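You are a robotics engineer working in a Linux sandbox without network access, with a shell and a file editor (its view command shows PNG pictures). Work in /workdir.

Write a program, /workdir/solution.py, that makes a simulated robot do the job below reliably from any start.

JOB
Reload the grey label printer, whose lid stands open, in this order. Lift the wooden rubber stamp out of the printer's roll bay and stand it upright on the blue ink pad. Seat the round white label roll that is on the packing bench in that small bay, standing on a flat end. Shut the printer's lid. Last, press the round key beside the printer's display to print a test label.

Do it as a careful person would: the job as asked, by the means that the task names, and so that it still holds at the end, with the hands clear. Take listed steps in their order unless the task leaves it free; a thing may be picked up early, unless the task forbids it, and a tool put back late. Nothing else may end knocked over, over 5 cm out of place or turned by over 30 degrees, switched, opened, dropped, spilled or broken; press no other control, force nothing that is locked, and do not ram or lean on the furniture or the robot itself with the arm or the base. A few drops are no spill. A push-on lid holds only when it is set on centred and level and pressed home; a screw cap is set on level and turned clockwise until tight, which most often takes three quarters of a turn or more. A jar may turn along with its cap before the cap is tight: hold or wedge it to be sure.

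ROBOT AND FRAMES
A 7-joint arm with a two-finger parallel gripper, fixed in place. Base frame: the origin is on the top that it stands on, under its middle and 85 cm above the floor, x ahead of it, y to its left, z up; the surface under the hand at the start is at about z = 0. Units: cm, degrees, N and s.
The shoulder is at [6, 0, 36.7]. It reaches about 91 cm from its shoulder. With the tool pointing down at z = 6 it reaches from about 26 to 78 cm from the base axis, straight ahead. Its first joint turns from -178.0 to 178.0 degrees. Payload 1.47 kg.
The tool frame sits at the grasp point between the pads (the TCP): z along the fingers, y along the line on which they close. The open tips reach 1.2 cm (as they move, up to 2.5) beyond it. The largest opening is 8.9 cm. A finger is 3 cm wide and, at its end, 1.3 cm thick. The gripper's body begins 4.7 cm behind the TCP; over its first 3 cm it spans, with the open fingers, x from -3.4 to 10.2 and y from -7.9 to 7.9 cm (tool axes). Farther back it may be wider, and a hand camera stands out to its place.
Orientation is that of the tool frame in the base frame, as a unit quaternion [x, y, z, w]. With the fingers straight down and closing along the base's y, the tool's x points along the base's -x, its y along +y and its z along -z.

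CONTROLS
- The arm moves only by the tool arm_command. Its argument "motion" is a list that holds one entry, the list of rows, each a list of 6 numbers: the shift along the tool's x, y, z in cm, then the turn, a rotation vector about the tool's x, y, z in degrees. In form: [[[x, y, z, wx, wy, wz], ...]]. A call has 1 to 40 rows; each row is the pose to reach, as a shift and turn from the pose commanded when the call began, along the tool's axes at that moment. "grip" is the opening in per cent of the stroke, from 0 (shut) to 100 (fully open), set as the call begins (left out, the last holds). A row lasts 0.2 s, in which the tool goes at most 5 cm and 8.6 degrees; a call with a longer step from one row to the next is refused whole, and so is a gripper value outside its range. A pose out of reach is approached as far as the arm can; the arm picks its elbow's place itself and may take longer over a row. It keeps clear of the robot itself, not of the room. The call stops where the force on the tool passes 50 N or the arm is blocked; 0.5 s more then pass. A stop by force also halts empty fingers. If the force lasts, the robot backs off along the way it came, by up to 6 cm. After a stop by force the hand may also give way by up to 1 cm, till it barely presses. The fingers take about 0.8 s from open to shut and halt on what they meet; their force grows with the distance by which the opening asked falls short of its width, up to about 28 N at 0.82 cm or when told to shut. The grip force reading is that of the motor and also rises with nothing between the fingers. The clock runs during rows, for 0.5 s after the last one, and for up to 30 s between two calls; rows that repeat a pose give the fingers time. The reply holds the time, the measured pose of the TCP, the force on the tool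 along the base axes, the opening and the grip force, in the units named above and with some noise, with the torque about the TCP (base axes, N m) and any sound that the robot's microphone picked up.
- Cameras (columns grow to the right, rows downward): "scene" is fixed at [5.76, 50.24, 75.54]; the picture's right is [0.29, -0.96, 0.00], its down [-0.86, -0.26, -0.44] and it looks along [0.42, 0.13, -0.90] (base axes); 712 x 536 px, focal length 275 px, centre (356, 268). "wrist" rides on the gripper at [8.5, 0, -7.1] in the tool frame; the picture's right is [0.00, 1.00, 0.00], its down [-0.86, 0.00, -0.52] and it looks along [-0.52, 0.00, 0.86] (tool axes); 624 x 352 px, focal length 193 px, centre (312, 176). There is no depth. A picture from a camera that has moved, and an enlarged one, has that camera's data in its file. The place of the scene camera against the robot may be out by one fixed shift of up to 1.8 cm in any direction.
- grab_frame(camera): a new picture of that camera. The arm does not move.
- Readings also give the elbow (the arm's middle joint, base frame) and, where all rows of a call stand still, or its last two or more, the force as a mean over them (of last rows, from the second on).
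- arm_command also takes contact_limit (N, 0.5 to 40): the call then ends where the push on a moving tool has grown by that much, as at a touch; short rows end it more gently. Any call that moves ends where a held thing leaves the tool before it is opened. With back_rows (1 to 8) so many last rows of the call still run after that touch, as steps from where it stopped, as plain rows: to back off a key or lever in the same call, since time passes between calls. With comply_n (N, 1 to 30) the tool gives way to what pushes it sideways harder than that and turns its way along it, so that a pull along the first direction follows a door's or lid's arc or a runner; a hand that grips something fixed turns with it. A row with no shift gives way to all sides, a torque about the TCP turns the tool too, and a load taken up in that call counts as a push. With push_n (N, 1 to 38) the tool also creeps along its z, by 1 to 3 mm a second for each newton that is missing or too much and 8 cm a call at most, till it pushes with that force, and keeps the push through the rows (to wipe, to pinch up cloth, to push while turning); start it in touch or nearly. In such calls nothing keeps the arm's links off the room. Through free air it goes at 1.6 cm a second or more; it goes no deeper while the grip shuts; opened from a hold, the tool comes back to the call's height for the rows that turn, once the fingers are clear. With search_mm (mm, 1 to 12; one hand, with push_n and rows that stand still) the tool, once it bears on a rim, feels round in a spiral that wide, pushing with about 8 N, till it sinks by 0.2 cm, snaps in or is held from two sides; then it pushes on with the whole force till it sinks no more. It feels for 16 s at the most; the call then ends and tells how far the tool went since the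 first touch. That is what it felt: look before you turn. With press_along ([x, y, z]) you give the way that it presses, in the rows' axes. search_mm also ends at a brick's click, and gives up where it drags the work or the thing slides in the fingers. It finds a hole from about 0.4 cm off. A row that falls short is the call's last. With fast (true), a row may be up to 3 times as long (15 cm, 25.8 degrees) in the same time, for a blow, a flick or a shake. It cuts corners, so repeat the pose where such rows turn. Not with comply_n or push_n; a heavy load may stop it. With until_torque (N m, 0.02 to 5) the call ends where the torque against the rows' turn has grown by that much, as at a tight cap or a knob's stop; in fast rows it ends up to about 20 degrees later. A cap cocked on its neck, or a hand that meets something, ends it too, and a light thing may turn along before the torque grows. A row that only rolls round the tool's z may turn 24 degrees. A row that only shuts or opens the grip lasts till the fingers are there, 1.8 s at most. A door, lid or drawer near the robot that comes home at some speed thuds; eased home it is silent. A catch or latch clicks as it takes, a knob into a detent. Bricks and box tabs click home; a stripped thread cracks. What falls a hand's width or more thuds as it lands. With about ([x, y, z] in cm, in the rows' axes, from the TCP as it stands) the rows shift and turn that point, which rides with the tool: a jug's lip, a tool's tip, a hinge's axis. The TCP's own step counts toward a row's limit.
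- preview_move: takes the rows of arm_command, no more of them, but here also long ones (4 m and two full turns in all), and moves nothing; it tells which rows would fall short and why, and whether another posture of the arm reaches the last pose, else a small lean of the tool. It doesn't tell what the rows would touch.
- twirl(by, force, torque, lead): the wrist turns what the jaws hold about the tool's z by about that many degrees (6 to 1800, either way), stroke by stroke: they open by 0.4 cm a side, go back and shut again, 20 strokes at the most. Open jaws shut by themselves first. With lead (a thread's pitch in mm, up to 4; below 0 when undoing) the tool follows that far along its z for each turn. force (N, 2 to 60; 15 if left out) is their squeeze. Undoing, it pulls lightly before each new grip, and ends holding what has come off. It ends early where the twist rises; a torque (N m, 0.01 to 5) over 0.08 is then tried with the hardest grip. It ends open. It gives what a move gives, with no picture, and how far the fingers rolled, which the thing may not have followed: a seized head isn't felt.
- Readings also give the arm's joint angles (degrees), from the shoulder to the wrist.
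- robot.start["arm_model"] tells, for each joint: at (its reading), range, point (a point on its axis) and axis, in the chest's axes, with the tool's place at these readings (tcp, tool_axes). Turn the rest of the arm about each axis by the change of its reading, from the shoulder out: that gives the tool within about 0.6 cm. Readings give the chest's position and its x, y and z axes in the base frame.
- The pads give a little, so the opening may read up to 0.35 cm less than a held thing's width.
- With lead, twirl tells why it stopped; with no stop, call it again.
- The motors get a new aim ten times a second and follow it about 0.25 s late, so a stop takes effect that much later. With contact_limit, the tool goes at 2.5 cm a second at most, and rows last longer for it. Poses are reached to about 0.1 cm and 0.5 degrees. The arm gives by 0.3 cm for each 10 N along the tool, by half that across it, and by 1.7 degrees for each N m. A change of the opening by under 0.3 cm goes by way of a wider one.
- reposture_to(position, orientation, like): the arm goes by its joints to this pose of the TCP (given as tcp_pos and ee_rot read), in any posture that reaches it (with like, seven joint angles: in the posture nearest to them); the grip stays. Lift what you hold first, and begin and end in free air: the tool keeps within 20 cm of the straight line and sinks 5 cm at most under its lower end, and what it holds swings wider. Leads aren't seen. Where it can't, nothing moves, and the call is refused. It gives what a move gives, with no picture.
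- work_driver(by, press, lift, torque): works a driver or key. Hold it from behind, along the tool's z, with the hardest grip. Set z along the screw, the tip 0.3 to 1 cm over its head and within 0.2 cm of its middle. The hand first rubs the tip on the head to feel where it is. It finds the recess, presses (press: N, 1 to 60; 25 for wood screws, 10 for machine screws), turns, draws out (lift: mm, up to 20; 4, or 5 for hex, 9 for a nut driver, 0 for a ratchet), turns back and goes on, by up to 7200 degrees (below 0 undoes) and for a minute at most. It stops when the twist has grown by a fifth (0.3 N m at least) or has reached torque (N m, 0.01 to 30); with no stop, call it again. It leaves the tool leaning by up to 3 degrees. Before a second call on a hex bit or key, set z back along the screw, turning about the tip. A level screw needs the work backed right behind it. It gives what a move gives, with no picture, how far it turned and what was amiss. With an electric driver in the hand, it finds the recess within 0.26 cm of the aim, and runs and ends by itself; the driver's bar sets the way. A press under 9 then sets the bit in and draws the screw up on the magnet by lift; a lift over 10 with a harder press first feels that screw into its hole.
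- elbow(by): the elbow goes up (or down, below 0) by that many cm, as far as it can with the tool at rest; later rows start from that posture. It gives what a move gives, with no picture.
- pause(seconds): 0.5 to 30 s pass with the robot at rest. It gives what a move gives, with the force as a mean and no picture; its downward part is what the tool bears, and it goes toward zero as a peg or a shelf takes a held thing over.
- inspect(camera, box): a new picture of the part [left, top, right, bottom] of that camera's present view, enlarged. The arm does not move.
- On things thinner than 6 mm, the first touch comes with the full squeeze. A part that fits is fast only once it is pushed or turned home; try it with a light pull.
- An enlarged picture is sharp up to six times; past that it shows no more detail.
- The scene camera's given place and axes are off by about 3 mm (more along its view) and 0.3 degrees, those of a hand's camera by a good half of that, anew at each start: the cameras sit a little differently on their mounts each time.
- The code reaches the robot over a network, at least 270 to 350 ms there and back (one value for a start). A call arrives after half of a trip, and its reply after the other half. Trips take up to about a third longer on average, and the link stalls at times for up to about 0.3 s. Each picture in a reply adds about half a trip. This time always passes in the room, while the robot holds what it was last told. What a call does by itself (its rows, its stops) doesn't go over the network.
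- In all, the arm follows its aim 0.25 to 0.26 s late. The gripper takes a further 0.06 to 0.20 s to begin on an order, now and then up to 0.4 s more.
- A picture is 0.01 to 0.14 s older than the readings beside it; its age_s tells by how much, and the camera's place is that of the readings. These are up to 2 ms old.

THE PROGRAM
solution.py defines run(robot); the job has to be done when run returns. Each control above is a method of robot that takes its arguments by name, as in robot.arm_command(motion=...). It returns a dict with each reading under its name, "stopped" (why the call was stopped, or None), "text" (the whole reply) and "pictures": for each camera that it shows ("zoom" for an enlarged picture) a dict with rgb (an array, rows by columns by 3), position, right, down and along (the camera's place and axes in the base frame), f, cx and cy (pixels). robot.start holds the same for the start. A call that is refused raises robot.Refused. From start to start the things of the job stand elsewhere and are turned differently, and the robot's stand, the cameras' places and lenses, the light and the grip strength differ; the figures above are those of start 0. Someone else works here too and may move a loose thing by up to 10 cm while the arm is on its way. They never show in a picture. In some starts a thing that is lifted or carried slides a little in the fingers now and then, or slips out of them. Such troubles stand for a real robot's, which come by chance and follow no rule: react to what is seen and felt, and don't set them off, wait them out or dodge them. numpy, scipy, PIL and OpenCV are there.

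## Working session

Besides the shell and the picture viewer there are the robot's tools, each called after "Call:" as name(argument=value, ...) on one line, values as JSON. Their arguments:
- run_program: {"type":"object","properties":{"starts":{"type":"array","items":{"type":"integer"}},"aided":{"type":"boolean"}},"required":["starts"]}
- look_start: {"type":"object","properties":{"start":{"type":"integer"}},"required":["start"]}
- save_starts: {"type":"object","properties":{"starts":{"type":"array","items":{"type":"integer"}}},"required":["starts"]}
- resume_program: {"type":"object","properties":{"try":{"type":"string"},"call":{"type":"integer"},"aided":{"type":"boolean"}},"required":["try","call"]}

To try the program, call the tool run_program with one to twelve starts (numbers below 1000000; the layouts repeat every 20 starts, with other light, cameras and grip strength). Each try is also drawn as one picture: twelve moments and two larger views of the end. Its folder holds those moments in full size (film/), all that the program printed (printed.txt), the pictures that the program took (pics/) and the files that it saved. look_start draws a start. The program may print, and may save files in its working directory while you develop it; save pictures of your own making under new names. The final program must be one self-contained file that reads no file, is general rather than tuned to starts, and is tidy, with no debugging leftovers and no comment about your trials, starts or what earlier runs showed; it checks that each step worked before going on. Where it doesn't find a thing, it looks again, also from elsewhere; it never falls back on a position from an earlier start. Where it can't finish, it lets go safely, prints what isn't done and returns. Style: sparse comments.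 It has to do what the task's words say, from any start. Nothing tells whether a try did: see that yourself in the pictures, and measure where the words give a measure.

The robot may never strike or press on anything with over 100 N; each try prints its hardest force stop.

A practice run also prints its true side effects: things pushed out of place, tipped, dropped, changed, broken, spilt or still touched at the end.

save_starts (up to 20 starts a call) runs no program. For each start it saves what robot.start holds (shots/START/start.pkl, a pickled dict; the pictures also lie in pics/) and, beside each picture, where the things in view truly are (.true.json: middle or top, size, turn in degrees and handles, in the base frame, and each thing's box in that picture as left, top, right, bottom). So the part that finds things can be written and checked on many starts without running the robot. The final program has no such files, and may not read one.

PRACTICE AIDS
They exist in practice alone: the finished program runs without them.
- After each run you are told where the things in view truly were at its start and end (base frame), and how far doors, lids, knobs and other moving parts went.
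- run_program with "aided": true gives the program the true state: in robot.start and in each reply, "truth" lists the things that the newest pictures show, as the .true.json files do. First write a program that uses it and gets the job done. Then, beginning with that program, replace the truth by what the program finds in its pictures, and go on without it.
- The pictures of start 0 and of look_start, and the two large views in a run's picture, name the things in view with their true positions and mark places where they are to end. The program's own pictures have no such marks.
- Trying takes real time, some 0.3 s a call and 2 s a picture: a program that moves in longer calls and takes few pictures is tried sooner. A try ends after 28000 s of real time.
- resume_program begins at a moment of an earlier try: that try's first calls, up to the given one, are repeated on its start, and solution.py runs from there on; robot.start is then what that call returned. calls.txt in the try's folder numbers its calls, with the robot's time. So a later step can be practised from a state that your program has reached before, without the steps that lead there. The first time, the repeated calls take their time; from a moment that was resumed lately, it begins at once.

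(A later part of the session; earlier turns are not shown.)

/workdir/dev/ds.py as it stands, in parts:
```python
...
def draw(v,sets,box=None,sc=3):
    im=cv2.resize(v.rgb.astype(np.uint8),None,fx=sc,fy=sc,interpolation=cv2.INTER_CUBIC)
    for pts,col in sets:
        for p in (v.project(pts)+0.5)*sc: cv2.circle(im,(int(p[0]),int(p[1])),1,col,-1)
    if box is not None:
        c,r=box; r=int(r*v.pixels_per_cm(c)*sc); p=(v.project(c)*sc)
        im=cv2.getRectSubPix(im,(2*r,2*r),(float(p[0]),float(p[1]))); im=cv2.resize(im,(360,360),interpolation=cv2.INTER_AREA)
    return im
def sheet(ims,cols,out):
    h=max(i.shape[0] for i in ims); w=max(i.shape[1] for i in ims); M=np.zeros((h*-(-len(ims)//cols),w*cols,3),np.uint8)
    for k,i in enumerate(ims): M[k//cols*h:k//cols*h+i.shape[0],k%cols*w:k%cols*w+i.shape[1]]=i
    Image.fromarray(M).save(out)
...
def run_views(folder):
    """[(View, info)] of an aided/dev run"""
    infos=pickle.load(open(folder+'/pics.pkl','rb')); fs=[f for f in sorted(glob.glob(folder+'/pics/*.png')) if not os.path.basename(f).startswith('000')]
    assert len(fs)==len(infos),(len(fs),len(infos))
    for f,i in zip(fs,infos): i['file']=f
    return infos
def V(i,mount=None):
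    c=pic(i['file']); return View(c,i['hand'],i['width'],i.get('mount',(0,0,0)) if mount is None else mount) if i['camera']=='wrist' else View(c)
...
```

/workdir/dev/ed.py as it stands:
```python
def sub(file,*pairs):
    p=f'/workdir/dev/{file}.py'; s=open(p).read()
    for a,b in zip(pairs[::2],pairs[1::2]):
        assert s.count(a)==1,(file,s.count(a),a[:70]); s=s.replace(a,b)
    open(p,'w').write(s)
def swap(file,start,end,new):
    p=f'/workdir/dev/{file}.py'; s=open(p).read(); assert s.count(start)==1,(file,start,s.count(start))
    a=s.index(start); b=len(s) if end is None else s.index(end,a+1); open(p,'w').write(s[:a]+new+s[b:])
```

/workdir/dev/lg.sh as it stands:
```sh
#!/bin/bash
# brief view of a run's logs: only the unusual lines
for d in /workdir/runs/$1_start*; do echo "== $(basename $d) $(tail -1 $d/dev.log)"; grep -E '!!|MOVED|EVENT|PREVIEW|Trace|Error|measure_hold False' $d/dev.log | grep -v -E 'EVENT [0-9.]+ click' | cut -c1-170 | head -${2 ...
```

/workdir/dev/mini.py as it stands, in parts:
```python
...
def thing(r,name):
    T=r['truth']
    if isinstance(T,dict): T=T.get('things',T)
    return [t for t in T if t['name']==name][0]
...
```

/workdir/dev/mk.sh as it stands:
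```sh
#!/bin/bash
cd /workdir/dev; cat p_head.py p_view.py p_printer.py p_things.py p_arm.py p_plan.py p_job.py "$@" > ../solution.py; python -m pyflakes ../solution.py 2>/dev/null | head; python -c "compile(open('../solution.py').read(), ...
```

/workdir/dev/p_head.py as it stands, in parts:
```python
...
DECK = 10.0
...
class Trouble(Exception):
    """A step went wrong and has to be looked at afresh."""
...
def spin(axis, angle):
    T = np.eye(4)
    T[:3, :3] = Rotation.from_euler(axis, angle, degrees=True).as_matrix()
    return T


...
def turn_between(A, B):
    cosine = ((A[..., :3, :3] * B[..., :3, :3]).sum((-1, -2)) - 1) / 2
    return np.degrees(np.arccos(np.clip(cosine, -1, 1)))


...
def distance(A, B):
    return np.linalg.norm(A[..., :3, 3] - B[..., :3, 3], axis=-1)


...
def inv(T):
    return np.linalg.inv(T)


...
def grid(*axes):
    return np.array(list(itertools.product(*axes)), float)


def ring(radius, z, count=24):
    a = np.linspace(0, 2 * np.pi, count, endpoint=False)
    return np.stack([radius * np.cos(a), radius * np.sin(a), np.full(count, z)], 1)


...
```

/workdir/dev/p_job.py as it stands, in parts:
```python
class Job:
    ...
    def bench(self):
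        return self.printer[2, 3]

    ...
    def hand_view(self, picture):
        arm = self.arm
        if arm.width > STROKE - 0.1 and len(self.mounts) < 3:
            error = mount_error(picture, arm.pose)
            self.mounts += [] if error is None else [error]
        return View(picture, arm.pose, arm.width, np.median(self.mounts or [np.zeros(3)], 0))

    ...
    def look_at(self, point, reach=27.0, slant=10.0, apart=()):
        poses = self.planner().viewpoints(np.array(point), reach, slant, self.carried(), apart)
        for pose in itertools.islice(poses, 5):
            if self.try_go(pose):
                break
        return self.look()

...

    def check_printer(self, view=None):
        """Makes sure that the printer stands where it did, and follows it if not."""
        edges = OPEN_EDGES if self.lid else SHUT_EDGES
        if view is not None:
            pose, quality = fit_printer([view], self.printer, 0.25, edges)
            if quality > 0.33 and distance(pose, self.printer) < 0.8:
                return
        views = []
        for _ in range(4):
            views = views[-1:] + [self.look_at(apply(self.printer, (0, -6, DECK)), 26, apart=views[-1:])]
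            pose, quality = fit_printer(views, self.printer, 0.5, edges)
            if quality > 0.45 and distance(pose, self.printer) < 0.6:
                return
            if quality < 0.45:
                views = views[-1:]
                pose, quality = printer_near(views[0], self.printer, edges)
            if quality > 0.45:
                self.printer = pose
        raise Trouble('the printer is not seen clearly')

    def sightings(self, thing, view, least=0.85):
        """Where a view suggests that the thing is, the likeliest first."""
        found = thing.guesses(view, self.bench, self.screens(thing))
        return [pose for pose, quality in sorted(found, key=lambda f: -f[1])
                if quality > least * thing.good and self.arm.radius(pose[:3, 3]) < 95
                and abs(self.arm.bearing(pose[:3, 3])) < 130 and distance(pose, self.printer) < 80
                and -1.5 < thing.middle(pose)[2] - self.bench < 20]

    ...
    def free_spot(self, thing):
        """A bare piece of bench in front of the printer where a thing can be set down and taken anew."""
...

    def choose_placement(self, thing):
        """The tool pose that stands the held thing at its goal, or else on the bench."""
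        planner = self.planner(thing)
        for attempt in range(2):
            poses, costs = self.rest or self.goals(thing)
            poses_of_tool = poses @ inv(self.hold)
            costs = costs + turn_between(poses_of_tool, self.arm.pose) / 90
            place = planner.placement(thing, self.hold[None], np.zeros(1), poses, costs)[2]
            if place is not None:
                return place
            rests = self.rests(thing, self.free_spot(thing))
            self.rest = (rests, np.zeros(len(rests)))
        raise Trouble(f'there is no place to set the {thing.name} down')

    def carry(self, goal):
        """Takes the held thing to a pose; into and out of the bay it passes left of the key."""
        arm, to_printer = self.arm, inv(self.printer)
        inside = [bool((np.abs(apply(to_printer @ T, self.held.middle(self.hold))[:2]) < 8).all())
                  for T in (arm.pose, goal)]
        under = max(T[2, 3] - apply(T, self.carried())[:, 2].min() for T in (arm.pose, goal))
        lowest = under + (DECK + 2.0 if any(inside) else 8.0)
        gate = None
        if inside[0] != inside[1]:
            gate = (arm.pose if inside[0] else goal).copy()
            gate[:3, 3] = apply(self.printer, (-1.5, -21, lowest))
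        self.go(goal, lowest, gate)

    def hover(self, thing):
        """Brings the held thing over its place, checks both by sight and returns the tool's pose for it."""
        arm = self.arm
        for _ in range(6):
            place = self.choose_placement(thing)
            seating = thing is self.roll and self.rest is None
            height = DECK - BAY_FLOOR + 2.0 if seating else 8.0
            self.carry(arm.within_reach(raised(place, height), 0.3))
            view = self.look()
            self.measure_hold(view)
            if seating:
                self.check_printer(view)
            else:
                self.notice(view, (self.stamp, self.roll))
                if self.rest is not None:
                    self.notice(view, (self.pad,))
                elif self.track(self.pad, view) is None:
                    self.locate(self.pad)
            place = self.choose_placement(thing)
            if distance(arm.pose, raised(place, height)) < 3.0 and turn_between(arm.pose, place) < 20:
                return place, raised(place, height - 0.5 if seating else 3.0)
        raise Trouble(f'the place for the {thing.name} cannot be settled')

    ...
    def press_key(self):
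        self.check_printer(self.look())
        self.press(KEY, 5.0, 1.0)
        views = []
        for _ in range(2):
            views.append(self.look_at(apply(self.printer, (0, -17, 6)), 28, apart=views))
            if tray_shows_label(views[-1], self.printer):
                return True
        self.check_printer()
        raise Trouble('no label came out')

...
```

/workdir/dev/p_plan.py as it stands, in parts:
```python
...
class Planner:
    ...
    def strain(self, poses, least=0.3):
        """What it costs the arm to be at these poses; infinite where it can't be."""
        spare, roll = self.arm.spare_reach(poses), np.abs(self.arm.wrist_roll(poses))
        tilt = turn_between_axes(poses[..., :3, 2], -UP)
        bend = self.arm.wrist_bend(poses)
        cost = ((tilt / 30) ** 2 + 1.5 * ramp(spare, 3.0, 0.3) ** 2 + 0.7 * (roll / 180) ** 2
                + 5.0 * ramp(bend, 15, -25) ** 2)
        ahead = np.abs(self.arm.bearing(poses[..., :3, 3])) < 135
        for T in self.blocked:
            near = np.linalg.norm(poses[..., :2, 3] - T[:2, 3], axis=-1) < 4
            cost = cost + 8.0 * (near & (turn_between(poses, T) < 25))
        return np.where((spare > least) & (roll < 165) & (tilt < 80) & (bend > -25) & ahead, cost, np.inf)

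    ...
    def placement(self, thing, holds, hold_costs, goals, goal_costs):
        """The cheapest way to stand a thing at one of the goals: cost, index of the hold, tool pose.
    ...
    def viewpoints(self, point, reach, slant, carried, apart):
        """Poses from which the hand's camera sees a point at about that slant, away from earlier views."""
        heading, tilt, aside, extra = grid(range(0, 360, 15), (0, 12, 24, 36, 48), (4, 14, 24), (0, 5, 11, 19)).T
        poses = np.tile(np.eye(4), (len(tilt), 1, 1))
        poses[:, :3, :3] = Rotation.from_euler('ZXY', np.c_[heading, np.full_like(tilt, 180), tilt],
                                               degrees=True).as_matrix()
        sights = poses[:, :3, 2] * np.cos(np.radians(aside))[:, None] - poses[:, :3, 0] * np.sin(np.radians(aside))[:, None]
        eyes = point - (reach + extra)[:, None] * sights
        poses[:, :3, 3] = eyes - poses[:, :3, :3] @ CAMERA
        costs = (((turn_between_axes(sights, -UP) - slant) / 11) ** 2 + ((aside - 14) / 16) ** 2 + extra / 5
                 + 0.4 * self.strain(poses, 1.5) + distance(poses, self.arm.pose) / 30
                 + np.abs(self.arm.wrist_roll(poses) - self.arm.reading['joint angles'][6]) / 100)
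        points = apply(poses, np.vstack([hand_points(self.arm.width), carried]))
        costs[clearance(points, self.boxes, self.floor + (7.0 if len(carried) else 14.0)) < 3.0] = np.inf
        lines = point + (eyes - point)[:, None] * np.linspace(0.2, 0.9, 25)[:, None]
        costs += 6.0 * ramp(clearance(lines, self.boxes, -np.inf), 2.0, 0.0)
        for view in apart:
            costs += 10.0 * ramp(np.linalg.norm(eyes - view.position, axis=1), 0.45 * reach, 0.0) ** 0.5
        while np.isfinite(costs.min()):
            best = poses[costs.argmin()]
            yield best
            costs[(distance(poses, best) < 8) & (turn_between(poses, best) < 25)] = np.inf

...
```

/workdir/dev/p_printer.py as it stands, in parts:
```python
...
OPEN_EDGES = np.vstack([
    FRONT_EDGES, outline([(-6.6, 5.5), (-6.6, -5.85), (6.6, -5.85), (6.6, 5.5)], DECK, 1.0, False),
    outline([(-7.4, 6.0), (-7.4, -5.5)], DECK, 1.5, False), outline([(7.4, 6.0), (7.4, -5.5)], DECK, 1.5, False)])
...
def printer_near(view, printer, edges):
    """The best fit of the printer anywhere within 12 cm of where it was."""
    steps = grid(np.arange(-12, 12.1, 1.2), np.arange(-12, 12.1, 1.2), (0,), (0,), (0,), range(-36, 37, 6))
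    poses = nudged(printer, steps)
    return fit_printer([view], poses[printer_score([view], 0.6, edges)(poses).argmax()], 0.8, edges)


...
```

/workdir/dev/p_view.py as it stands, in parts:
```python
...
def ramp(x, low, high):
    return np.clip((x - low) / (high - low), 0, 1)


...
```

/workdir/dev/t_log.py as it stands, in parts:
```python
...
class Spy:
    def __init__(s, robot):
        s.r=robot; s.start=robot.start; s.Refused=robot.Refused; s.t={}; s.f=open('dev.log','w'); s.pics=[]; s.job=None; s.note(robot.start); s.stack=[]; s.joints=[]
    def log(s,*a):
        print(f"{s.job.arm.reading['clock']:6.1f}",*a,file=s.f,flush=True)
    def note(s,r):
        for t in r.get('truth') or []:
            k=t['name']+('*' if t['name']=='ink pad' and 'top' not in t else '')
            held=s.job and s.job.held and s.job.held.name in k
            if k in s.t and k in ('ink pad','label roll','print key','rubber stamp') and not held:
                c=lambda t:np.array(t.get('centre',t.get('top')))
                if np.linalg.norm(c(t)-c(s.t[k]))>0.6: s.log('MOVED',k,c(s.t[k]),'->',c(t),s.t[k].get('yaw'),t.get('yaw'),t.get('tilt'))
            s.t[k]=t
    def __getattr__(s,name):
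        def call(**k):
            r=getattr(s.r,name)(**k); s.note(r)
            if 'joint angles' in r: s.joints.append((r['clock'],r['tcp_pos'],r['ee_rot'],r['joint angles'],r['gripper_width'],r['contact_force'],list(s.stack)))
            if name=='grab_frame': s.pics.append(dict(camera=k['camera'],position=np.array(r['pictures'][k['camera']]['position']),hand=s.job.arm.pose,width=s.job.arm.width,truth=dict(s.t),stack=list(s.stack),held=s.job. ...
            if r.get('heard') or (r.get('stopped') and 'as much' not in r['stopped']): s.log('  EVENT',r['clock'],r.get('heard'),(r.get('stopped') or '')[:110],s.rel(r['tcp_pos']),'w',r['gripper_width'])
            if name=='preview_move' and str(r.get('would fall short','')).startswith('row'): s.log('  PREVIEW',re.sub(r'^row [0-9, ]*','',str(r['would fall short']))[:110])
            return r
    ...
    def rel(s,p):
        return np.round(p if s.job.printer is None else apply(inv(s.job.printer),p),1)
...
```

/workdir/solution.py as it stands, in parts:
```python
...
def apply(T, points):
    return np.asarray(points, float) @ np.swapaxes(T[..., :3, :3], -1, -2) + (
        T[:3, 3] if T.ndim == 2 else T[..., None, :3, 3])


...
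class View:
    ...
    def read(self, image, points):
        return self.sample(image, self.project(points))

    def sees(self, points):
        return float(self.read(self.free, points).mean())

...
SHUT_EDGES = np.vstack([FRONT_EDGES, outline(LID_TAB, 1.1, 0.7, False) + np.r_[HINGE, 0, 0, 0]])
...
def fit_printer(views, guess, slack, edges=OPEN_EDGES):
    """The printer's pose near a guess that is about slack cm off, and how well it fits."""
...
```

```bash
cd /workdir; cp solution.py dev/good_011.py; dev/lg.sh 011 5 | grep -v '^==.*END$'; cut -c1-125 runs/011_start30/dev.log | tr -s ' ' | sed -n '4,26p' | grep -v 'moved None'; cat > /tmp/a.py <<'E'
exec(open('/workdir/dev/ds.py').read())
I=run_views('runs/011_start35'); ims=[]
for i in I:
    if i['camera']=='wrist' and i['printer'] is not None and i['lid']==0:
        v=V(i); P,q=fit_printer([v],i['printer'],0.5,SHUT_EDGES); s=v.sees(apply(P,SHUT_EDGES[:,:3]))
        print(round(i['clock']),f'{q:.2f}/{s:.2f}',end='; ')
        if len(ims)<8: ims.append(draw(v,[(apply(P,SHUT_EDGES[:,:3]),(0,255,0))],(apply(P,(0,-9,10)),11)))
sheet(ims,4,'/tmp/a.png')
E
python /tmp/a.py
```

```text
 188.4 !! check_printer Trouble the printer is not seen clearly
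 188.4 !! put_down Trouble the printer is not seen clearly
 260.5 !! check_printer Trouble the printer is not seen clearly
 260.5 !! put_down Trouble the printer is not seen clearly
 287.8 !! check_printer Trouble the printer is not seen clearly
 41.4 check_printer [45.02 45.63 -0.1 ] yaw 0.3 key err [ 0.08 -0.14 -0.1 ] (0.0s)
 41.4 choose_grasp [-0.1 -1.1 8.2] h88 t22 l0 j-43 s19.2 rest None (0.3s)
 50.3 track stamp moved 0.05 at [-0. 0. 4.5] slant 0 err [-0.02 -0.15 -0.1 ] true tilt 0 dyaw 1 q1.46 (0.3s)
 58.3 track stamp moved 0.09 at [-0.1 -0.1 4.5] slant 0 err [-0.06 -0.24 -0.1 ] true tilt 0 dyaw 1 q1.37 (0.3s)
 62.2 pick_up w3.11 (1.3s)
 62.2 choose_placement [ 39.5 -34.1 8.4] h7 t22 l-0 j2 s1.0 rest False (0.0s)
 70.5 measure_hold True at [ 40.4 -34. 12.5] slant 2 err [-0.16 -0.02 -0.15] true tilt 0 dyaw 1 w3.11 (0.3s)
 70.5 track ink pad moved 0.29 at [ 41.7 -34.8 1.4] slant 0 err [ 0.09 -0.02 -0.1 ] true tilt None dyaw -1 q0.98 (0.1s)
 70.5 choose_placement [ 20. -46.4 7.1] h27 t20 l1 j-30 s19.2 rest True (0.1s)
 70.5 choose_placement [ 20. -46.4 7.1] h27 t20 l1 j-30 s19.2 rest True (0.0s)
 75.0 measure_hold True at [ 20.9 -46.1 10.8] slant 5 err [-0.33 -0.19 -0.7 ] true tilt 2 dyaw -0 w3.11 (0.2s)
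 75.0 track roll moved 0.05 at [ 8.8 -36.5 3.4] slant 0 err [-0.05 -0.15 0.11] true tilt 0 q0.59 (0.1s)
 75.0 choose_placement [ 20.5 -46.2 7.7] h28 t16 l-0 j-31 s17.8 rest True (0.0s)
 82.1 measure_hold True at [ 20.9 -46.1 2.6] slant 1 err [-0.49 -0.27 -0.87] true tilt 6 dyaw 0 w3.11 (0.2s)
 87.6 put_down (1.4s)
 95.1 locate stamp at [ 20.8 -46.2 3.3] slant 0 err [-0.11 -0.13 -0.1 ] true tilt 0 dyaw 0 q1.47 (4.1s)
 95.1 choose_grasp [ 20.4 -46.6 7.2] h50 t30 l0 j-56 s18.4 rest None (0.3s)
 102.2 track stamp moved 0.05 at [ 20.8 -46.1 3.3] slant 0 err [-0.14 -0.1 -0.1 ] true tilt 0 dyaw -0 q1.51 (0.3s)
 102.2 track ink pad moved 0.4 at [ 41.3 -34.9 1.4] slant 0 err [-0.28 -0.18 -0.1 ] true tilt None dyaw 0 q0.98 (0.1s)
354 0.53/0.99; 366 0.53/1.00; 
```

View /tmp/a.png

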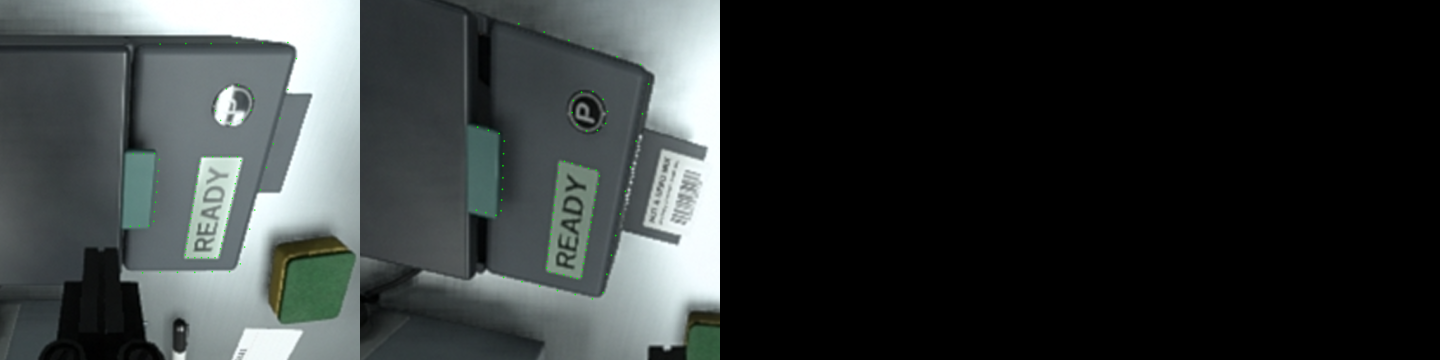

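```bash
cd /workdir; cat > /tmp/a.py <<'E'
exec(open('/workdir/dev/ds.py').read())
ims=[]
for run in sorted(glob.glob('runs/01[01]_start*')):
  out=[]
  for i in run_views(run):
    if i['camera']=='wrist' and i['held']=='roll' and i['hand'][2,3]>i['printer'][2,3]+12:
        v=V(i); P,q=fit_printer([v],i['printer'],0.25); s=v.sees(apply(P,OPEN_EDGES[:,:3]))
        out.append(f'{q:.2f}/{s:.2f}/{distance(P,i["printer"]):.1f}')
        if (run.endswith('35') and len(out)<4) or run[-2:] in('22','t7','32'): ims.append(draw(v,[(apply(P,OPEN_EDGES[:,:3]),(0,255,0))],None,1))
  print(run[14:],*out[:6])
sheet(ims[:6],2,'/tmp/a.png')
E
python /tmp/a.py
```

```text
1 0.54/0.87/0.2
13 0.53/0.83/0.1
18 0.52/0.86/0.2
19
3 0.55/0.86/0.0
7 0.54/0.82/0.3
22 0.53/0.87/0.1
24 0.54/0.89/0.1
25 0.53/0.87/0.3
26 0.53/0.88/0.1
28 0.52/0.87/0.1
29 0.53/0.86/0.1
30 0.53/0.86/0.2
31 0.53/0.86/0.1
32 0.52/0.87/0.2
34 0.52/0.86/0.1
35 0.25/0.52/1.0 0.45/0.97/0.1 0.24/1.00/0.2 0.35/0.97/0.1 0.21/1.00/0.0 0.19/0.40/1.7
39 0.55/0.87/0.2
```

View /tmp/a.png

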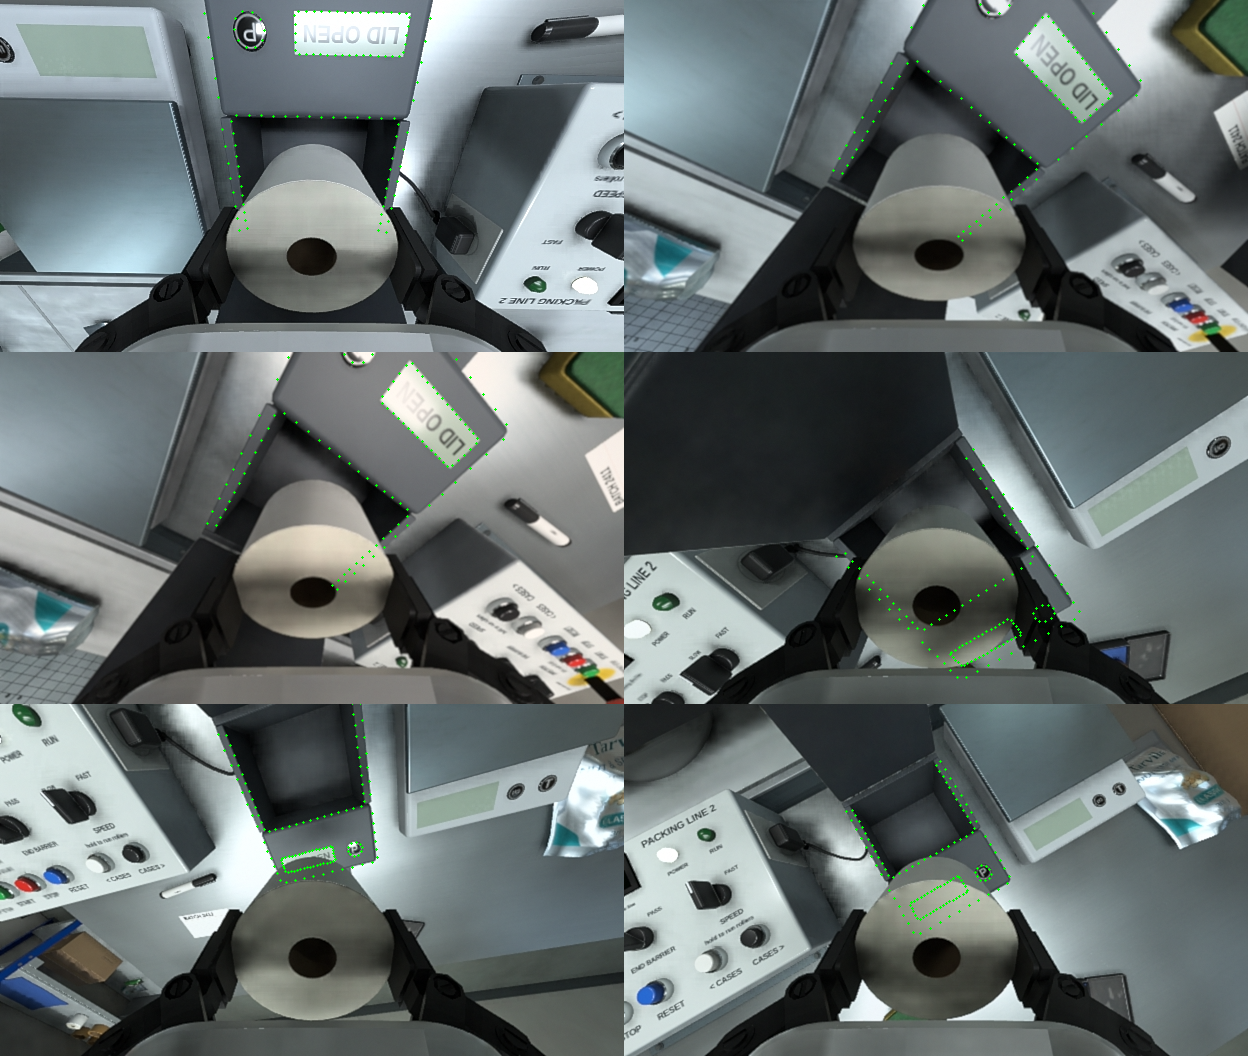

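```bash
cd /workdir; cat > /tmp/e.py <<'E'
exec(open('/workdir/dev/ed.py').read())
sub('p_plan',
"""        heading, tilt, aside, extra = grid(range(0, 360, 15), (0, 12, 24, 36, 48), (4, 14, 24), (0, 5, 11, 19)).T
""",
"""        asides, liked = ((-2, 4), 0) if len(carried) else ((4, 14, 24), 14)
        heading, tilt, aside, extra = grid(range(0, 360, 15), (0, 12, 24, 36, 48), asides, (0, 5, 11, 19)).T
""",
"((aside - 14) / 16)","((aside - liked) / 16)",
"1.5 * ramp(spare, 3.0, 0.3) ** 2","2.5 * ramp(spare, 4.0, 0.3) ** 2")
swap('p_job',"    def check_printer(self, view=None):","    def sightings(",
'''    def check_printer(self, view):
        """Makes sure that the printer stands where it did, and follows it if it is seen elsewhere."""
        edges = OPEN_EDGES if self.lid else SHUT_EDGES
        views = [view]
        for _ in range(4):
            pose, quality = fit_printer(views[-1:], self.printer, 0.25, edges)
            if quality > 0.33 and distance(pose, self.printer) < 0.8:
                return
            point = apply(self.printer, (0, -6, DECK))
            views.append(self.look_at(point, 34 if self.held else 28, apart=views[1:]))
            pose, quality = printer_near(views[-1], self.printer, edges)
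            if quality > 0.45 and distance(pose, self.printer) > 0.8:
                views.append(self.look_at(apply(pose, (0, -6, DECK)), 32, apart=views[-1:]))
                pose, quality = fit_printer(views[-2:], pose, 0.5, edges)
                if quality > 0.42:
                    self.printer = pose
        raise Trouble('the printer is not seen clearly')

''')
sub('p_job',"""        self.check_printer()
        raise Trouble('no label came out')""","""        raise Trouble('no label came out')""")
swap('p_job',"    def choose_placement(self, thing):","    def carry(self, goal):",
'''    def choose_placement(self, thing):
        """The tool pose that stands the held thing at its goal, or else on the bench."""
        planner = self.planner(thing)
        leans = [(np.eye(4), 0.0)] + [(spin(axis, angle), 2.5) for axis in 'xy' for angle in (-5, 5)]
        for _ in range(2):
            goals, goal_costs = self.rest or self.goals(thing)
            poses = np.concatenate([goals @ lean for lean, _ in leans])
            costs = np.concatenate([goal_costs + cost for _, cost in leans])
            costs += turn_between(poses @ inv(self.hold), self.arm.pose) / 90
            place = planner.placement(thing, self.hold[None], np.zeros(1), poses, costs)[2]
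            if place is not None:
                return place
            rests = self.rests(thing, self.free_spot(thing))
            self.rest = (rests, np.zeros(len(rests)))
        raise Trouble(f'there is no place to set the {thing.name} down')

''')
sub('p_job',"""            if seating:
                self.check_printer(view)
            else:
""","""            if seating:
                if not checked:
                    self.check_printer(view)
                checked = True
            else:
""","""        arm = self.arm
        for _ in range(6):
            place = self.choose_placement(thing)
""","""        arm, checked = self.arm, False
        for _ in range(6):
            place = self.choose_placement(thing)
""")
sub('t_log',"""        def call(**k):
            r=getattr(s.r,name)(**k); s.note(r)
""","""        def call(**k):
            r=(s.fault(s,k) if s.fault and name=='arm_command' else None) or getattr(s.r,name)(**k); s.note(r)
""","s.joints=[]\n","s.joints=[]; s.fault=globals().get('fault')\n")
E
python /tmp/e.py; cat > dev/t_drop.py <<'E'
DROPS={'stamp':2,'roll':2}
_f={'rng':None,'left':None}
def fault(s,k):
    job=s.job; h=job.held
    if _f['rng'] is None: _f['rng']=np.random.default_rng(int(abs(s.start['ft_torque'][0])*1e3+abs(s.start['contact_force'][0])*1e4+s.start['tcp_pos'][0]*10+s.start['pictures']['wrist']['rgb'][:20].sum()))
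    rng=_f['rng']
    if h is None or not DROPS[h.name] or job.arm.width<1: _f['left']=None; return
    if 'contact_limit' in k or 'grip' in k: return
    rows=k['motion'][0]
    if _f['left'] is None: _f['left']=int(rng.integers(4,30))
    if _f['left']>=len(rows): _f['left']-=len(rows); return
    n=max(1,_f['left']); DROPS[h.name]-=1; _f['left']=None
    a=np.array(rows); w=job.arm.width
    s.r.arm_command(motion=[rows[:n]])
    d=(a[min(n,len(a)-1)]-a[n-1]); d[:3]*=.8
    r=s.r.arm_command(motion=[[(d*i*.8).tolist() for i in (1,2,3)]],grip=float(min(100,100*(w+.9)/8.9)))
    s.log('  EVENT injected drop',h.name,s.rel(r['tcp_pos']))
    up=(Rotation.from_quat(r['ee_rot']).as_matrix()[2]*3).tolist()
    s.r.arm_command(motion=[[up+[0,0,0]]])
    r=dict(s.r.arm_command(motion=[[[0]*6]],grip=0)); r['stopped']='the held thing left the tool'
    return r
E
dev/mk.sh t_log.py t_drop.py
```

```text
1609 ../solution.py
```

Call:
run_program(starts=[40,43,47,58], aided=true)

```text
start 40: the program ran to its end; ended at 239 s after 155 calls; force stops 0; side effects: label roll was dropped, not set down; picture: runs/012_start40/film.png
truly, at the start (base frame, cm): rubber stamp middle [10.1, 60.7, 5.1], turned 45.0 degrees; ink pad top [51.9, 57.8, 1.4], turned 156.0 degrees; label roll middle [44.1, 32.1, 3.2], turned 49.0 degrees; printer lid middle [3.6, 67.1, 16.1], turned to 110.0 degrees (shut 0.0, open 110.0); print key middle [21.2, 55.9, 10.0], slid to -0.0 (shut 0.0, open 0.2)
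truly, at the end (base frame, cm): rubber stamp middle [53.2, 55.8, 5.3], turned -26.0 degrees; ink pad top [51.9, 57.8, 1.4], turned 156.0 degrees; label roll middle [28.5, 38.7, 4.0], turned 38.0 degrees; printer roll bay top [10.1, 60.7, 1.2], turned 45.0 degrees; printer lid middle [3.6, 67.1, 16.1], turned to 110.0 degrees (shut 0.0, open 110.0); print key middle [21.2, 55.9, 10.0], slid to -0.0 (shut 0.0, open 0.2); label printer cord middle [-2.8, 56.2, 0.9]; label printer middle [14.5, 56.2, 5.0], turned 45.0 degrees; marker pen middle [-0.7, 29.0, 0.9], turned 51.0 degrees; check scale middle [27.4, 78.7, 3.5], turned 45.0 degrees
truly, parts that move: printer lid turns from 0 (shut) to 110 (open) degrees: 110 at the start, 110 to 110 on the way, 110 at the end; print key slides from 0 (shut) to 2 (open) mm: -0 at the start, -0 to -0 on the way, -0 at the end; scale power key slides from 0 (shut) to 2 (open) mm: -0 at the start, -0 to -0 on the way, -0 at the end; tare key slides from 0 (shut) to 2 (open) mm: -0 at the start, -0 to -0 on the way, -0 at the end; spray bottle trigger turns from 0 (shut) to 20 (open) degrees: -0 at the start, -0 to -0 on the way, -0 at the end; left box flap turns from 0 (shut) to 90 (open) degrees: 90 at the start, 90 to 90 on the way, 90 at the end; front box flap turns from 0 (shut) to 90 (open) degrees: 90 at the start, 90 to 90 on the way, 90 at the end; roller outfeed button slides from 0 (shut) to 4 (open) mm: -0 at the start, -0 to -0 on the way, -0 at the end
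Trying again: the move was stopped: the held thing left the tool
Trying again: the move was stopped: the held thing left the tool
Stopped, as the roll was not found. Not done: seat the roll in the bay; shut the lid; press the key

start 43: the program ran to its end; ended at 665 s after 381 calls; force stops 0; side effects: label roll was dropped, not set down; picture: runs/012_start43/film.png
truly, at the start (base frame, cm): rubber stamp middle [50.0, 45.8, 5.1], turned 0.0 degrees; ink pad top [72.8, 10.6, 1.4], turned -140.0 degrees; label roll middle [45.6, 3.7, 3.2], turned 149.0 degrees; printer roll bay top [50.0, 45.8, 1.2], turned 0.0 degrees; printer lid middle [50.0, 54.9, 16.1], turned to 110.0 degrees (shut 0.0, open 110.0); print key middle [54.5, 34.5, 10.0], slid to -0.0 (shut 0.0, open 0.2); end barrier switch middle [12.0, 49.2, 11.4], turned to 0.0 degrees (shut 0.0, open 70.0); speed dial middle [23.0, 49.2, 11.4], turned to 60.0 degrees (shut 0.0, open 120.0); roller return button middle [19.0, 42.0, 10.8], slid to -0.0 (shut 0.0, open 0.4); reset button middle [11.5, 42.0, 10.8], slid to -0.0 (shut 0.0, open 0.4); roller outfeed button middle [25.0, 42.0, 10.8], slid to -0.0 (shut 0.0, open 0.4); stop button middle [6.0, 42.0, 10.8], slid to -0.0 (shut 0.0, open 0.4); direction switch middle [2.0, 49.2, 11.4], turned to 0.0 degrees (shut 0.0, open 70.0); label printer plug middle [30.4, 55.0, 5.0], turned 90.0 degrees; marker pen middle [20.0, 31.0, 0.9], turned 6.0 degrees; label printer cord middle [37.8, 51.7, 0.9]
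truly, at the end (base frame, cm): rubber stamp middle [72.4, 10.6, 5.3], turned 41.0 degrees; ink pad top [72.8, 10.6, 1.4], turned -140.0 degrees; label roll middle [50.6, 18.1, 4.0], turned -9.0 degrees; printer roll bay top [50.0, 45.8, 1.2], turned 0.0 degrees; printer lid middle [50.0, 54.9, 16.1], turned to 110.0 degrees (shut 0.0, open 110.0); print key middle [54.5, 34.5, 10.0], slid to -0.0 (shut 0.0, open 0.2); label printer plug middle [30.4, 55.0, 5.0], turned 90.0 degrees; speed dial middle [23.0, 49.2, 11.4], turned to 60.0 degrees (shut 0.0, open 120.0); label printer cord middle [37.8, 51.7, 0.9]; roller outfeed button middle [25.0, 42.0, 10.8], slid to -0.0 (shut 0.0, open 0.4); end barrier switch middle [12.0, 49.2, 11.4], turned to 0.0 degrees (shut 0.0, open 70.0); label printer middle [50.0, 39.5, 5.0], turned 0.0 degrees; reset button middle [11.5, 42.0, 10.8], slid to -0.0 (shut 0.0, open 0.4); direction switch middle [2.0, 49.2, 11.4], turned to 0.0 degrees (shut 0.0, open 70.0); stop button middle [6.0, 42.0, 10.8], slid to -0.0 (shut 0.0, open 0.4); start button middle [0.5, 42.0, 10.8], slid to -0.0 (shut 0.0, open 0.4)
truly, parts that move: printer lid turns from 0 (shut) to 110 (open) degrees: 110 at the start, 110 to 110 on the way, 110 at the end; print key slides from 0 (shut) to 2 (open) mm: -0 at the start, -0 to 1.5 on the way, -0 at the end; end barrier switch turns from 0 (shut) to 70 (open) degrees: 0 at the start, 0 to 0 on the way, 0 at the end; speed dial turns from 0 (shut) to 120 (open) degrees: 60 at the start, 60 to 60 on the way, 60 at the end; roller return button slides from 0 (shut) to 4 (open) mm: -0 at the start, -0 to -0 on the way, -0 at the end; reset button slides from 0 (shut) to 4 (open) mm: -0 at the start, -0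 to -0 on the way, -0 at the end; roller outfeed button slides from 0 (shut) to 4 (open) mm: -0 at the start, -0 to -0 on the way, -0 at the end; stop button slides from 0 (shut) to 4 (open) mm: -0 at the start, -0 to -0 on the way, -0 at the end
Trying again: the move was stopped: the held thing left the tool
Trying again: the stamp is no longer where it was
Trying again: the stamp is no longer where it was
Trying again: the stamp is no longer where it was
Trying again: the move was stopped: the held thing left the tool
Trying again: the move was stopped: the held thing left the tool
Trying again: the move was stopped: the held thing left the tool
Stopped, as the roll was not found. Not done: seat the roll in the bay; shut the lid; press the key

start 47: the program ran to its end; ended at 311 s after 157 calls; force stops 0; side effects: stamp tipped; stamp was dropped, not set down; picture: runs/012_start47/film.png
truly, at the start (base frame, cm): rubber stamp middle [39.2, 30.0, 0.1], turned 90.0 degrees; ink pad top [69.9, 50.9, -3.6], turned -116.0 degrees; label roll middle [77.4, 13.9, -1.8], turned -4.0 degrees; printer lid middle [30.1, 30.0, 11.1], turned to 110.0 degrees (shut 0.0, open 110.0); print key middle [50.5, 34.5, 5.0], slid to -0.0 (shut 0.0, open 0.2); label printer middle [45.5, 30.0, 0.0], turned 90.0 degrees; roller outfeed button middle [43.0, 5.0, 5.8], slid to -0.0 (shut 0.0, open 0.4); speed dial middle [35.8, 3.0, 6.4], turned to 60.0 degrees (shut 0.0, open 120.0); label printer plug middle [30.0, 10.4, 0.0], turned -180.0 degrees; label printer cord middle [33.3, 17.8, -4.1]; check scale middle [38.7, 55.0, -1.5], turned 90.0 degrees; roller return button middle [43.0, -1.0, 5.8], slid to -0.0 (shut 0.0, open 0.4)
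truly, at the end (base frame, cm): rubber stamp middle [41.8, 29.6, -0.8], turned 53.0 degrees; ink pad top [69.9, 50.9, -3.6], turned -116.0 degrees; label roll middle [77.4, 13.9, -1.8], turned -4.0 degrees; printer roll bay top [39.2, 30.0, -3.8], turned 90.0 degrees; printer lid middle [30.1, 30.0, 11.1], turned to 110.0 degrees (shut 0.0, open 110.0); print key middle [50.5, 34.5, 5.0], slid to -0.0 (shut 0.0, open 0.2); roller outfeed button middle [43.0, 5.0, 5.8], slid to -0.0 (shut 0.0, open 0.4); speed dial middle [35.8, 3.0, 6.4], turned to 60.0 degrees (shut 0.0, open 120.0); label printer middle [45.5, 30.0, 0.0], turned 90.0 degrees; label printer cord middle [33.3, 17.8, -4.1]; roller return button middle [43.0, -1.0, 5.8], slid to -0.0 (shut 0.0, open 0.4); end barrier switch middle [35.8, -8.0, 6.4], turned to 0.0 degrees (shut 0.0, open 70.0); reset button middle [43.0, -8.5, 5.8], slid to -0.0 (shut 0.0, open 0.4); marker pen middle [54.0, 0.0, -4.1], turned 96.0 degrees; stop button middle [43.0, -14.0, 5.8], slid to -0.0 (shut 0.0, open 0.4); sponge middle [66.0, 14.0, -3.4]
truly, parts that move: printer lid turns from 0 (shut) to 110 (open) degrees: 110 at the start, 110 to 110 on the way, 110 at the end; print key slides from 0 (shut) to 2 (open) mm: -0 at the start, -0 to -0 on the way, -0 at the end; roller outfeed button slides from 0 (shut) to 4 (open) mm: -0 at the start, -0 to -0 on the way, -0 at the end; speed dial turns from 0 (shut) to 120 (open) degrees: 60 at the start, 60 to 60 on the way, 60 at the end; roller return button slides from 0 (shut) to 4 (open) mm: -0 at the start, -0 to -0 on the way, -0 at the end; scale power key slides from 0 (shut) to 2 (open) mm: -0 at the start, -0 to -0 on the way, -0 at the end; tare key slides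 from 0 (shut) to 2 (open) mm: -0 at the start, -0 to -0 on the way, -0 at the end; end barrier switch turns from 0 (shut) to 70 (open) degrees: 0 at the start, 0 to 0 on the way, 0 at the end
Trying again: the move was stopped: the held thing left the tool
Trying again: no hold on the stamp can be reached
Trying again: no hold on the stamp can be reached
Trying again: no hold on the stamp can be reached
Trying again: no hold on the stamp can be reached
Trying again: no hold on the stamp can be reached
Trying again: no hold on the stamp can be reached
Trying again: no hold on the stamp can be reached
Trying again: no hold on the stamp can be reached
Trying again: no hold on the stamp can be reached
Trying again: no hold on the stamp can be reached
Trying again: no hold on the stamp can be reached
Trying again: no hold on the stamp can be reached
Trying again: no hold on the stamp can be reached
Stopped, as the step failed too often. Not done: stand the stamp on the ink pad; seat the roll in the bay; shut the lid; press the key

start 58: the program ran to its end; ended at 398 s after 215 calls; force stops 0; side effects: stamp tipped; stamp was dropped, not set down; picture: runs/012_start58/film.png
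truly, at the start (base frame, cm): rubber stamp middle [64.2, 0.6, 5.1], turned -45.0 degrees; ink pad top [66.8, -56.3, 1.4], turned 28.0 degrees; label roll middle [36.8, -43.1, 3.2], turned 19.0 degrees; printer roll bay top [64.2, 0.6, 1.2], turned -45.0 degrees; printer lid middle [70.6, 7.0, 16.1], turned to 110.0 degrees (shut 0.0, open 110.0); print key middle [59.4, -10.6, 10.0], slid to -0.0 (shut 0.0, open 0.2); roller outfeed button middle [43.8, 15.6, 10.8], slid to -0.0 (shut 0.0, open 0.4); label printer middle [59.8, -3.9, 5.0], turned -45.0 degrees; roller return button middle [39.6, 19.8, 10.8], slid to -0.0 (shut 0.0, open 0.4); speed dial middle [47.5, 22.1, 11.4], turned to 60.0 degrees (shut 0.0, open 120.0); sponge middle [33.9, -7.1, 1.6]; reset button middle [34.3, 25.1, 10.8], slid to -0.0 (shut 0.0, open 0.4); label printer plug middle [56.8, 21.0, 5.0], turned 45.0 degrees; marker pen middle [32.5, 11.3, 0.9], turned -39.0 degrees; label printer cord middle [59.8, 13.4, 0.9]; end barrier switch middle [39.7, 29.9, 11.4], turned to 0.0 degrees (shut 0.0, open 70.0)
truly, at the end (base frame, cm): rubber stamp middle [65.6, -25.8, 2.2], turned 117.0 degrees; ink pad top [66.8, -56.3, 1.4], turned 28.0 degrees; label roll middle [36.8, -43.1, 3.2], turned 19.0 degrees; printer lid middle [70.6, 7.0, 16.1], turned to 110.0 degrees (shut 0.0, open 110.0); scale power key middle [76.7, -27.2, 5.2], slid to -0.0 (shut 0.0, open 0.2); tare key middle [79.6, -30.0, 5.2], slid to -0.0 (shut 0.0, open 0.2); check scale middle [82.2, -16.8, 3.5], turned -45.0 degrees; label printer middle [59.8, -3.9, 5.0], turned -45.0 degrees; nut pouch middle [85.4, -41.5, 3.1], turned 47.0 degrees; ink pad middle [65.2, -53.1, 0.8], turned 28.0 degrees; left box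 flap middle [97.5, -43.4, 24.0], turned to 90.0 degrees (shut 0.0, open 90.0); spray bottle trigger middle [101.4, -20.7, 22.5], turned to -0.0 degrees (shut 0.0, open 20.0); spray bottle middle [104.0, -23.3, 13.5], turned -45.0 degrees; sponge middle [33.9, -7.1, 1.6]
truly, parts that move: printer lid turns from 0 (shut) to 110 (open) degrees: 110 at the start, 110 to 110 on the way, 110 at the end; print key slides from 0 (shut) to 2 (open) mm: -0 at the start, -0 to -0 on the way, -0 at the end; roller outfeed button slides from 0 (shut) to 4 (open) mm: -0 at the start, -0 to -0 on the way, -0 at the end; roller return button slides from 0 (shut) to 4 (open) mm: -0 at the start, -0 to -0 on the way, -0 at the end; speed dial turns from 0 (shut) to 120 (open) degrees: 60 at the start, 60 to 60 on the way, 60 at the end; reset button slides from 0 (shut) to 4 (open) mm: -0 at the start, -0 to -0 on the way, -0 at the end; end barrier switch turns from 0 (shut) to 70 (open) degrees: 0 at the start, 0 to 0 on the way, 0 at the end; spray bottle trigger turns from 0 (shut) to 20 (open) degrees: -0 at the start, -0 to -0 on the way, -0 at the end
Trying again: the move was stopped: the held thing left the tool
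Trying again: the hand touched something on its way to the stamp
Trying again: the stamp is no longer where it was
Trying again: the stamp is no longer where it was
Trying again: the stamp is no longer where it was
Trying again: the stamp is no longer where it was
Trying again: the stamp is no longer where it was
Trying again: the stamp is no longer where it was
Trying again: the stamp is no longer where it was
Trying again: the stamp is no longer where it was
Trying again: the stamp is no longer where it was
Trying again: the stamp is no longer where it was
Trying again: the stamp is no longer where it was
Trying again: the stamp is no longer where it was
Stopped, as the step failed too often. Not done: stand the stamp on the ink pad; seat the roll in the bay; shut the lid; press the key
```

```bash
cd /workdir; for n in 40 43 47 58; do echo == $n; grep -E '!! [pcl]|EVENT inj|locate [sr]|choose_grasp|track (stamp|roll) moved [0-9]' runs/012_start$n/dev.log | grep -v 'put_down' | cut -c1-112 | tr -s ' ' | sed 's/true tilt/tt/' | awk 'NR>3' | head -$([ $n = 43 ] && echo 16 || echo 7); done; cat > /tmp/a.py <<'E'
exec(open('/workdir/dev/ds.py').read())
ims=[]
for n,name,t0 in ((40,'label roll',140),(43,'label roll',520),(47,'rubber stamp',70),(58,'rubber stamp',70)):
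    k=0
    for i in run_views(f'runs/012_start{n}'):
        if i['camera']=='wrist' and i['clock']>t0 and name in i['truth'] and k<4:
            v=V(i); c=np.array(i['truth'][name]['centre'])
            if v.sees(c+ring(3,0,6))>.8 and np.linalg.norm(c-v.position)<40: ims.append(draw(v,[],(c,11))); k+=1
    ims+=[ims[-1]*0]*(4-k)
ims=[cv2.resize(i,(300,300)) for i in ims]
sheet(ims,4,'/tmp/a.png')
E
python /tmp/a.py
```

```text
== 40
 42.2 track stamp moved 0.03 at [-0. -0.1 4.5] slant 0 err [-0.01 -0.15 -0.09] tt 0 dyaw 1 q1.33 (0.3s
 53.2 EVENT injected drop stamp [ 27.2 -31.5 11.6]
 73.1 locate stamp at [ 26.9 -34. 4.7] slant 0 err [-0.03 -0.08 -0.09] tt 0 dyaw 0 q1.36 (3.7s)
 84.5 locate roll at [ 3.8 -44.3 3.2] slant 0 err [ 0.01 -0. -0.09] tt 0 q0.50 (1.5s)
 84.5 choose_grasp [ 3.8 -44.3 5.5] h-7 t-0 l0 j2 s22.1 rest None (0.4s)
 90.5 track roll moved 0.12 at [ 3.7 -44.3 3.2] slant 0 err [-0.09 -0.07 -0.09] tt 0 q0.55 (0.1s)
 97.9 track roll moved 0.07 at [ 3.6 -44.2 3.2] slant 0 err [-0.15 -0.08 -0.09] tt 0 q0.46 (0.3s)
== 43
 60.5 track stamp moved 0.12 at [0. 0. 4.5] slant 0 err [ 0. -0.02 0.01] tt 0 dyaw -4 q1.40 (0.2s)
 64.6 EVENT injected drop stamp [ 2.9 -22.2 18.5]
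 86.0 locate stamp at [ -4.4 -27.5 2.7] slant 74 err [0.18 0.12 0.3 ] tt 108 dyaw -9 q1.32 (3.4s)
 86.0 choose_grasp [ -6.1 -29.7 3.1] h53 t-0 l0 j-31 s17.3 rest [ 10.9 -43.5 3.5] (2.0s)
 96.7 !! pick_up Trouble the stamp is no longer where it was
 111.5 locate stamp at [ -4.5 -27.6 2.7] slant 74 err [0.08 0.09 0.31] tt 108 dyaw 8 q1.25 (3.8s)
 111.5 choose_grasp [ -6.1 -29.8 3.1] h55 t-0 l0 j-32 s17.2 rest [ 10.8 -43.4 3.6] (1.9s)
 123.6 !! pick_up Trouble the stamp is no longer where it was
 138.8 locate stamp at [ -4.5 -27.6 2.7] slant 75 err [0.07 0.06 0.34] tt 108 dyaw 10 q1.25 (4.6s)
 138.8 choose_grasp [ -6.1 -29.8 3.1] h55 t-0 l0 j-33 s17.2 rest [ 10.8 -43.4 3.6] (2.2s)
 152.0 !! pick_up Trouble the stamp is no longer where it was
 163.9 locate stamp at [ -4.6 -27.5 2.8] slant 80 err [0.05 0.11 0.51] tt 108 dyaw 1 q1.19 (4.1s)
 163.9 choose_grasp [ -6. -29.6 3.7] h-124 t-22 l-0 j142 s10.1 rest [ 9. -46. 0.] (2.3s)
 178.9 track stamp moved 0.36 at [ -4.8 -27.8 2.8] slant 80 err [-0.21 -0.14 0.51] tt 108 dyaw 2 q1.29
 184.6 track stamp moved 0.81 at [ -4.4 -27.1 2.8] slant 80 err [0.22 0.54 0.51] tt 108 dyaw -1 q1.05 (
 188.8 EVENT injected drop stamp [ 9.3 -41.9 15.1]
== 47
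 48.7 track stamp moved 0.1 at [0. 0. 4.5] slant 0 err [ 0.03 -0.02 0. ] tt 0 dyaw 0 q1.41 (0.3s)
 52.5 EVENT injected drop stamp [ 0.5 -0.1 27.4]
 85.4 locate stamp at [-0. -2.1 4.1] slant 65 err [-0.02 0.02 0.11] tt 62 dyaw -0 q1.33 (3.9s)
 85.4 !! choose_grasp Trouble no hold on the stamp can be reached
 85.4 !! pick_up Trouble no hold on the stamp can be reached
 105.0 locate stamp at [-0.1 -2.1 4. ] slant 67 err [-0.03 -0.03 0. ] tt 62 dyaw -0 q1.33 (4.9s)
 105.0 !! choose_grasp Trouble no hold on the stamp can be reached
== 58
 54.0 track stamp moved 0.06 at [0.1 0.1 4.5] slant 0 err [-0.01 -0.1 0.08] tt 0 dyaw 2 q1.35 (0.3s)
 63.4 EVENT injected drop stamp [ 29. -30.7 19.3]
 85.0 locate stamp at [ 18.9 -17.5 2.7] slant 77 err [-0.22 0.06 0.48] tt 108 dyaw 3 q1.27 (4.5s)
 85.0 choose_grasp [ 21.5 -18.4 3.3] h-18 t-0 l0 j39 s5.4 rest [ 8.9 -30. 3.5] (1.6s)
 96.0 track stamp moved 0.2 at [ 19.1 -17.4 2.7] slant 77 err [-0.07 -0.04 0.48] tt 108 dyaw 1 q1.23 
 100.5 !! pick_up Trouble the hand touched something on its way to the stamp
 112.0 locate stamp at [ 18.9 -17.4 2.6] slant 75 err [-0.12 0.16 0.34] tt 108 dyaw -1 q1.17 (3.1s)
```

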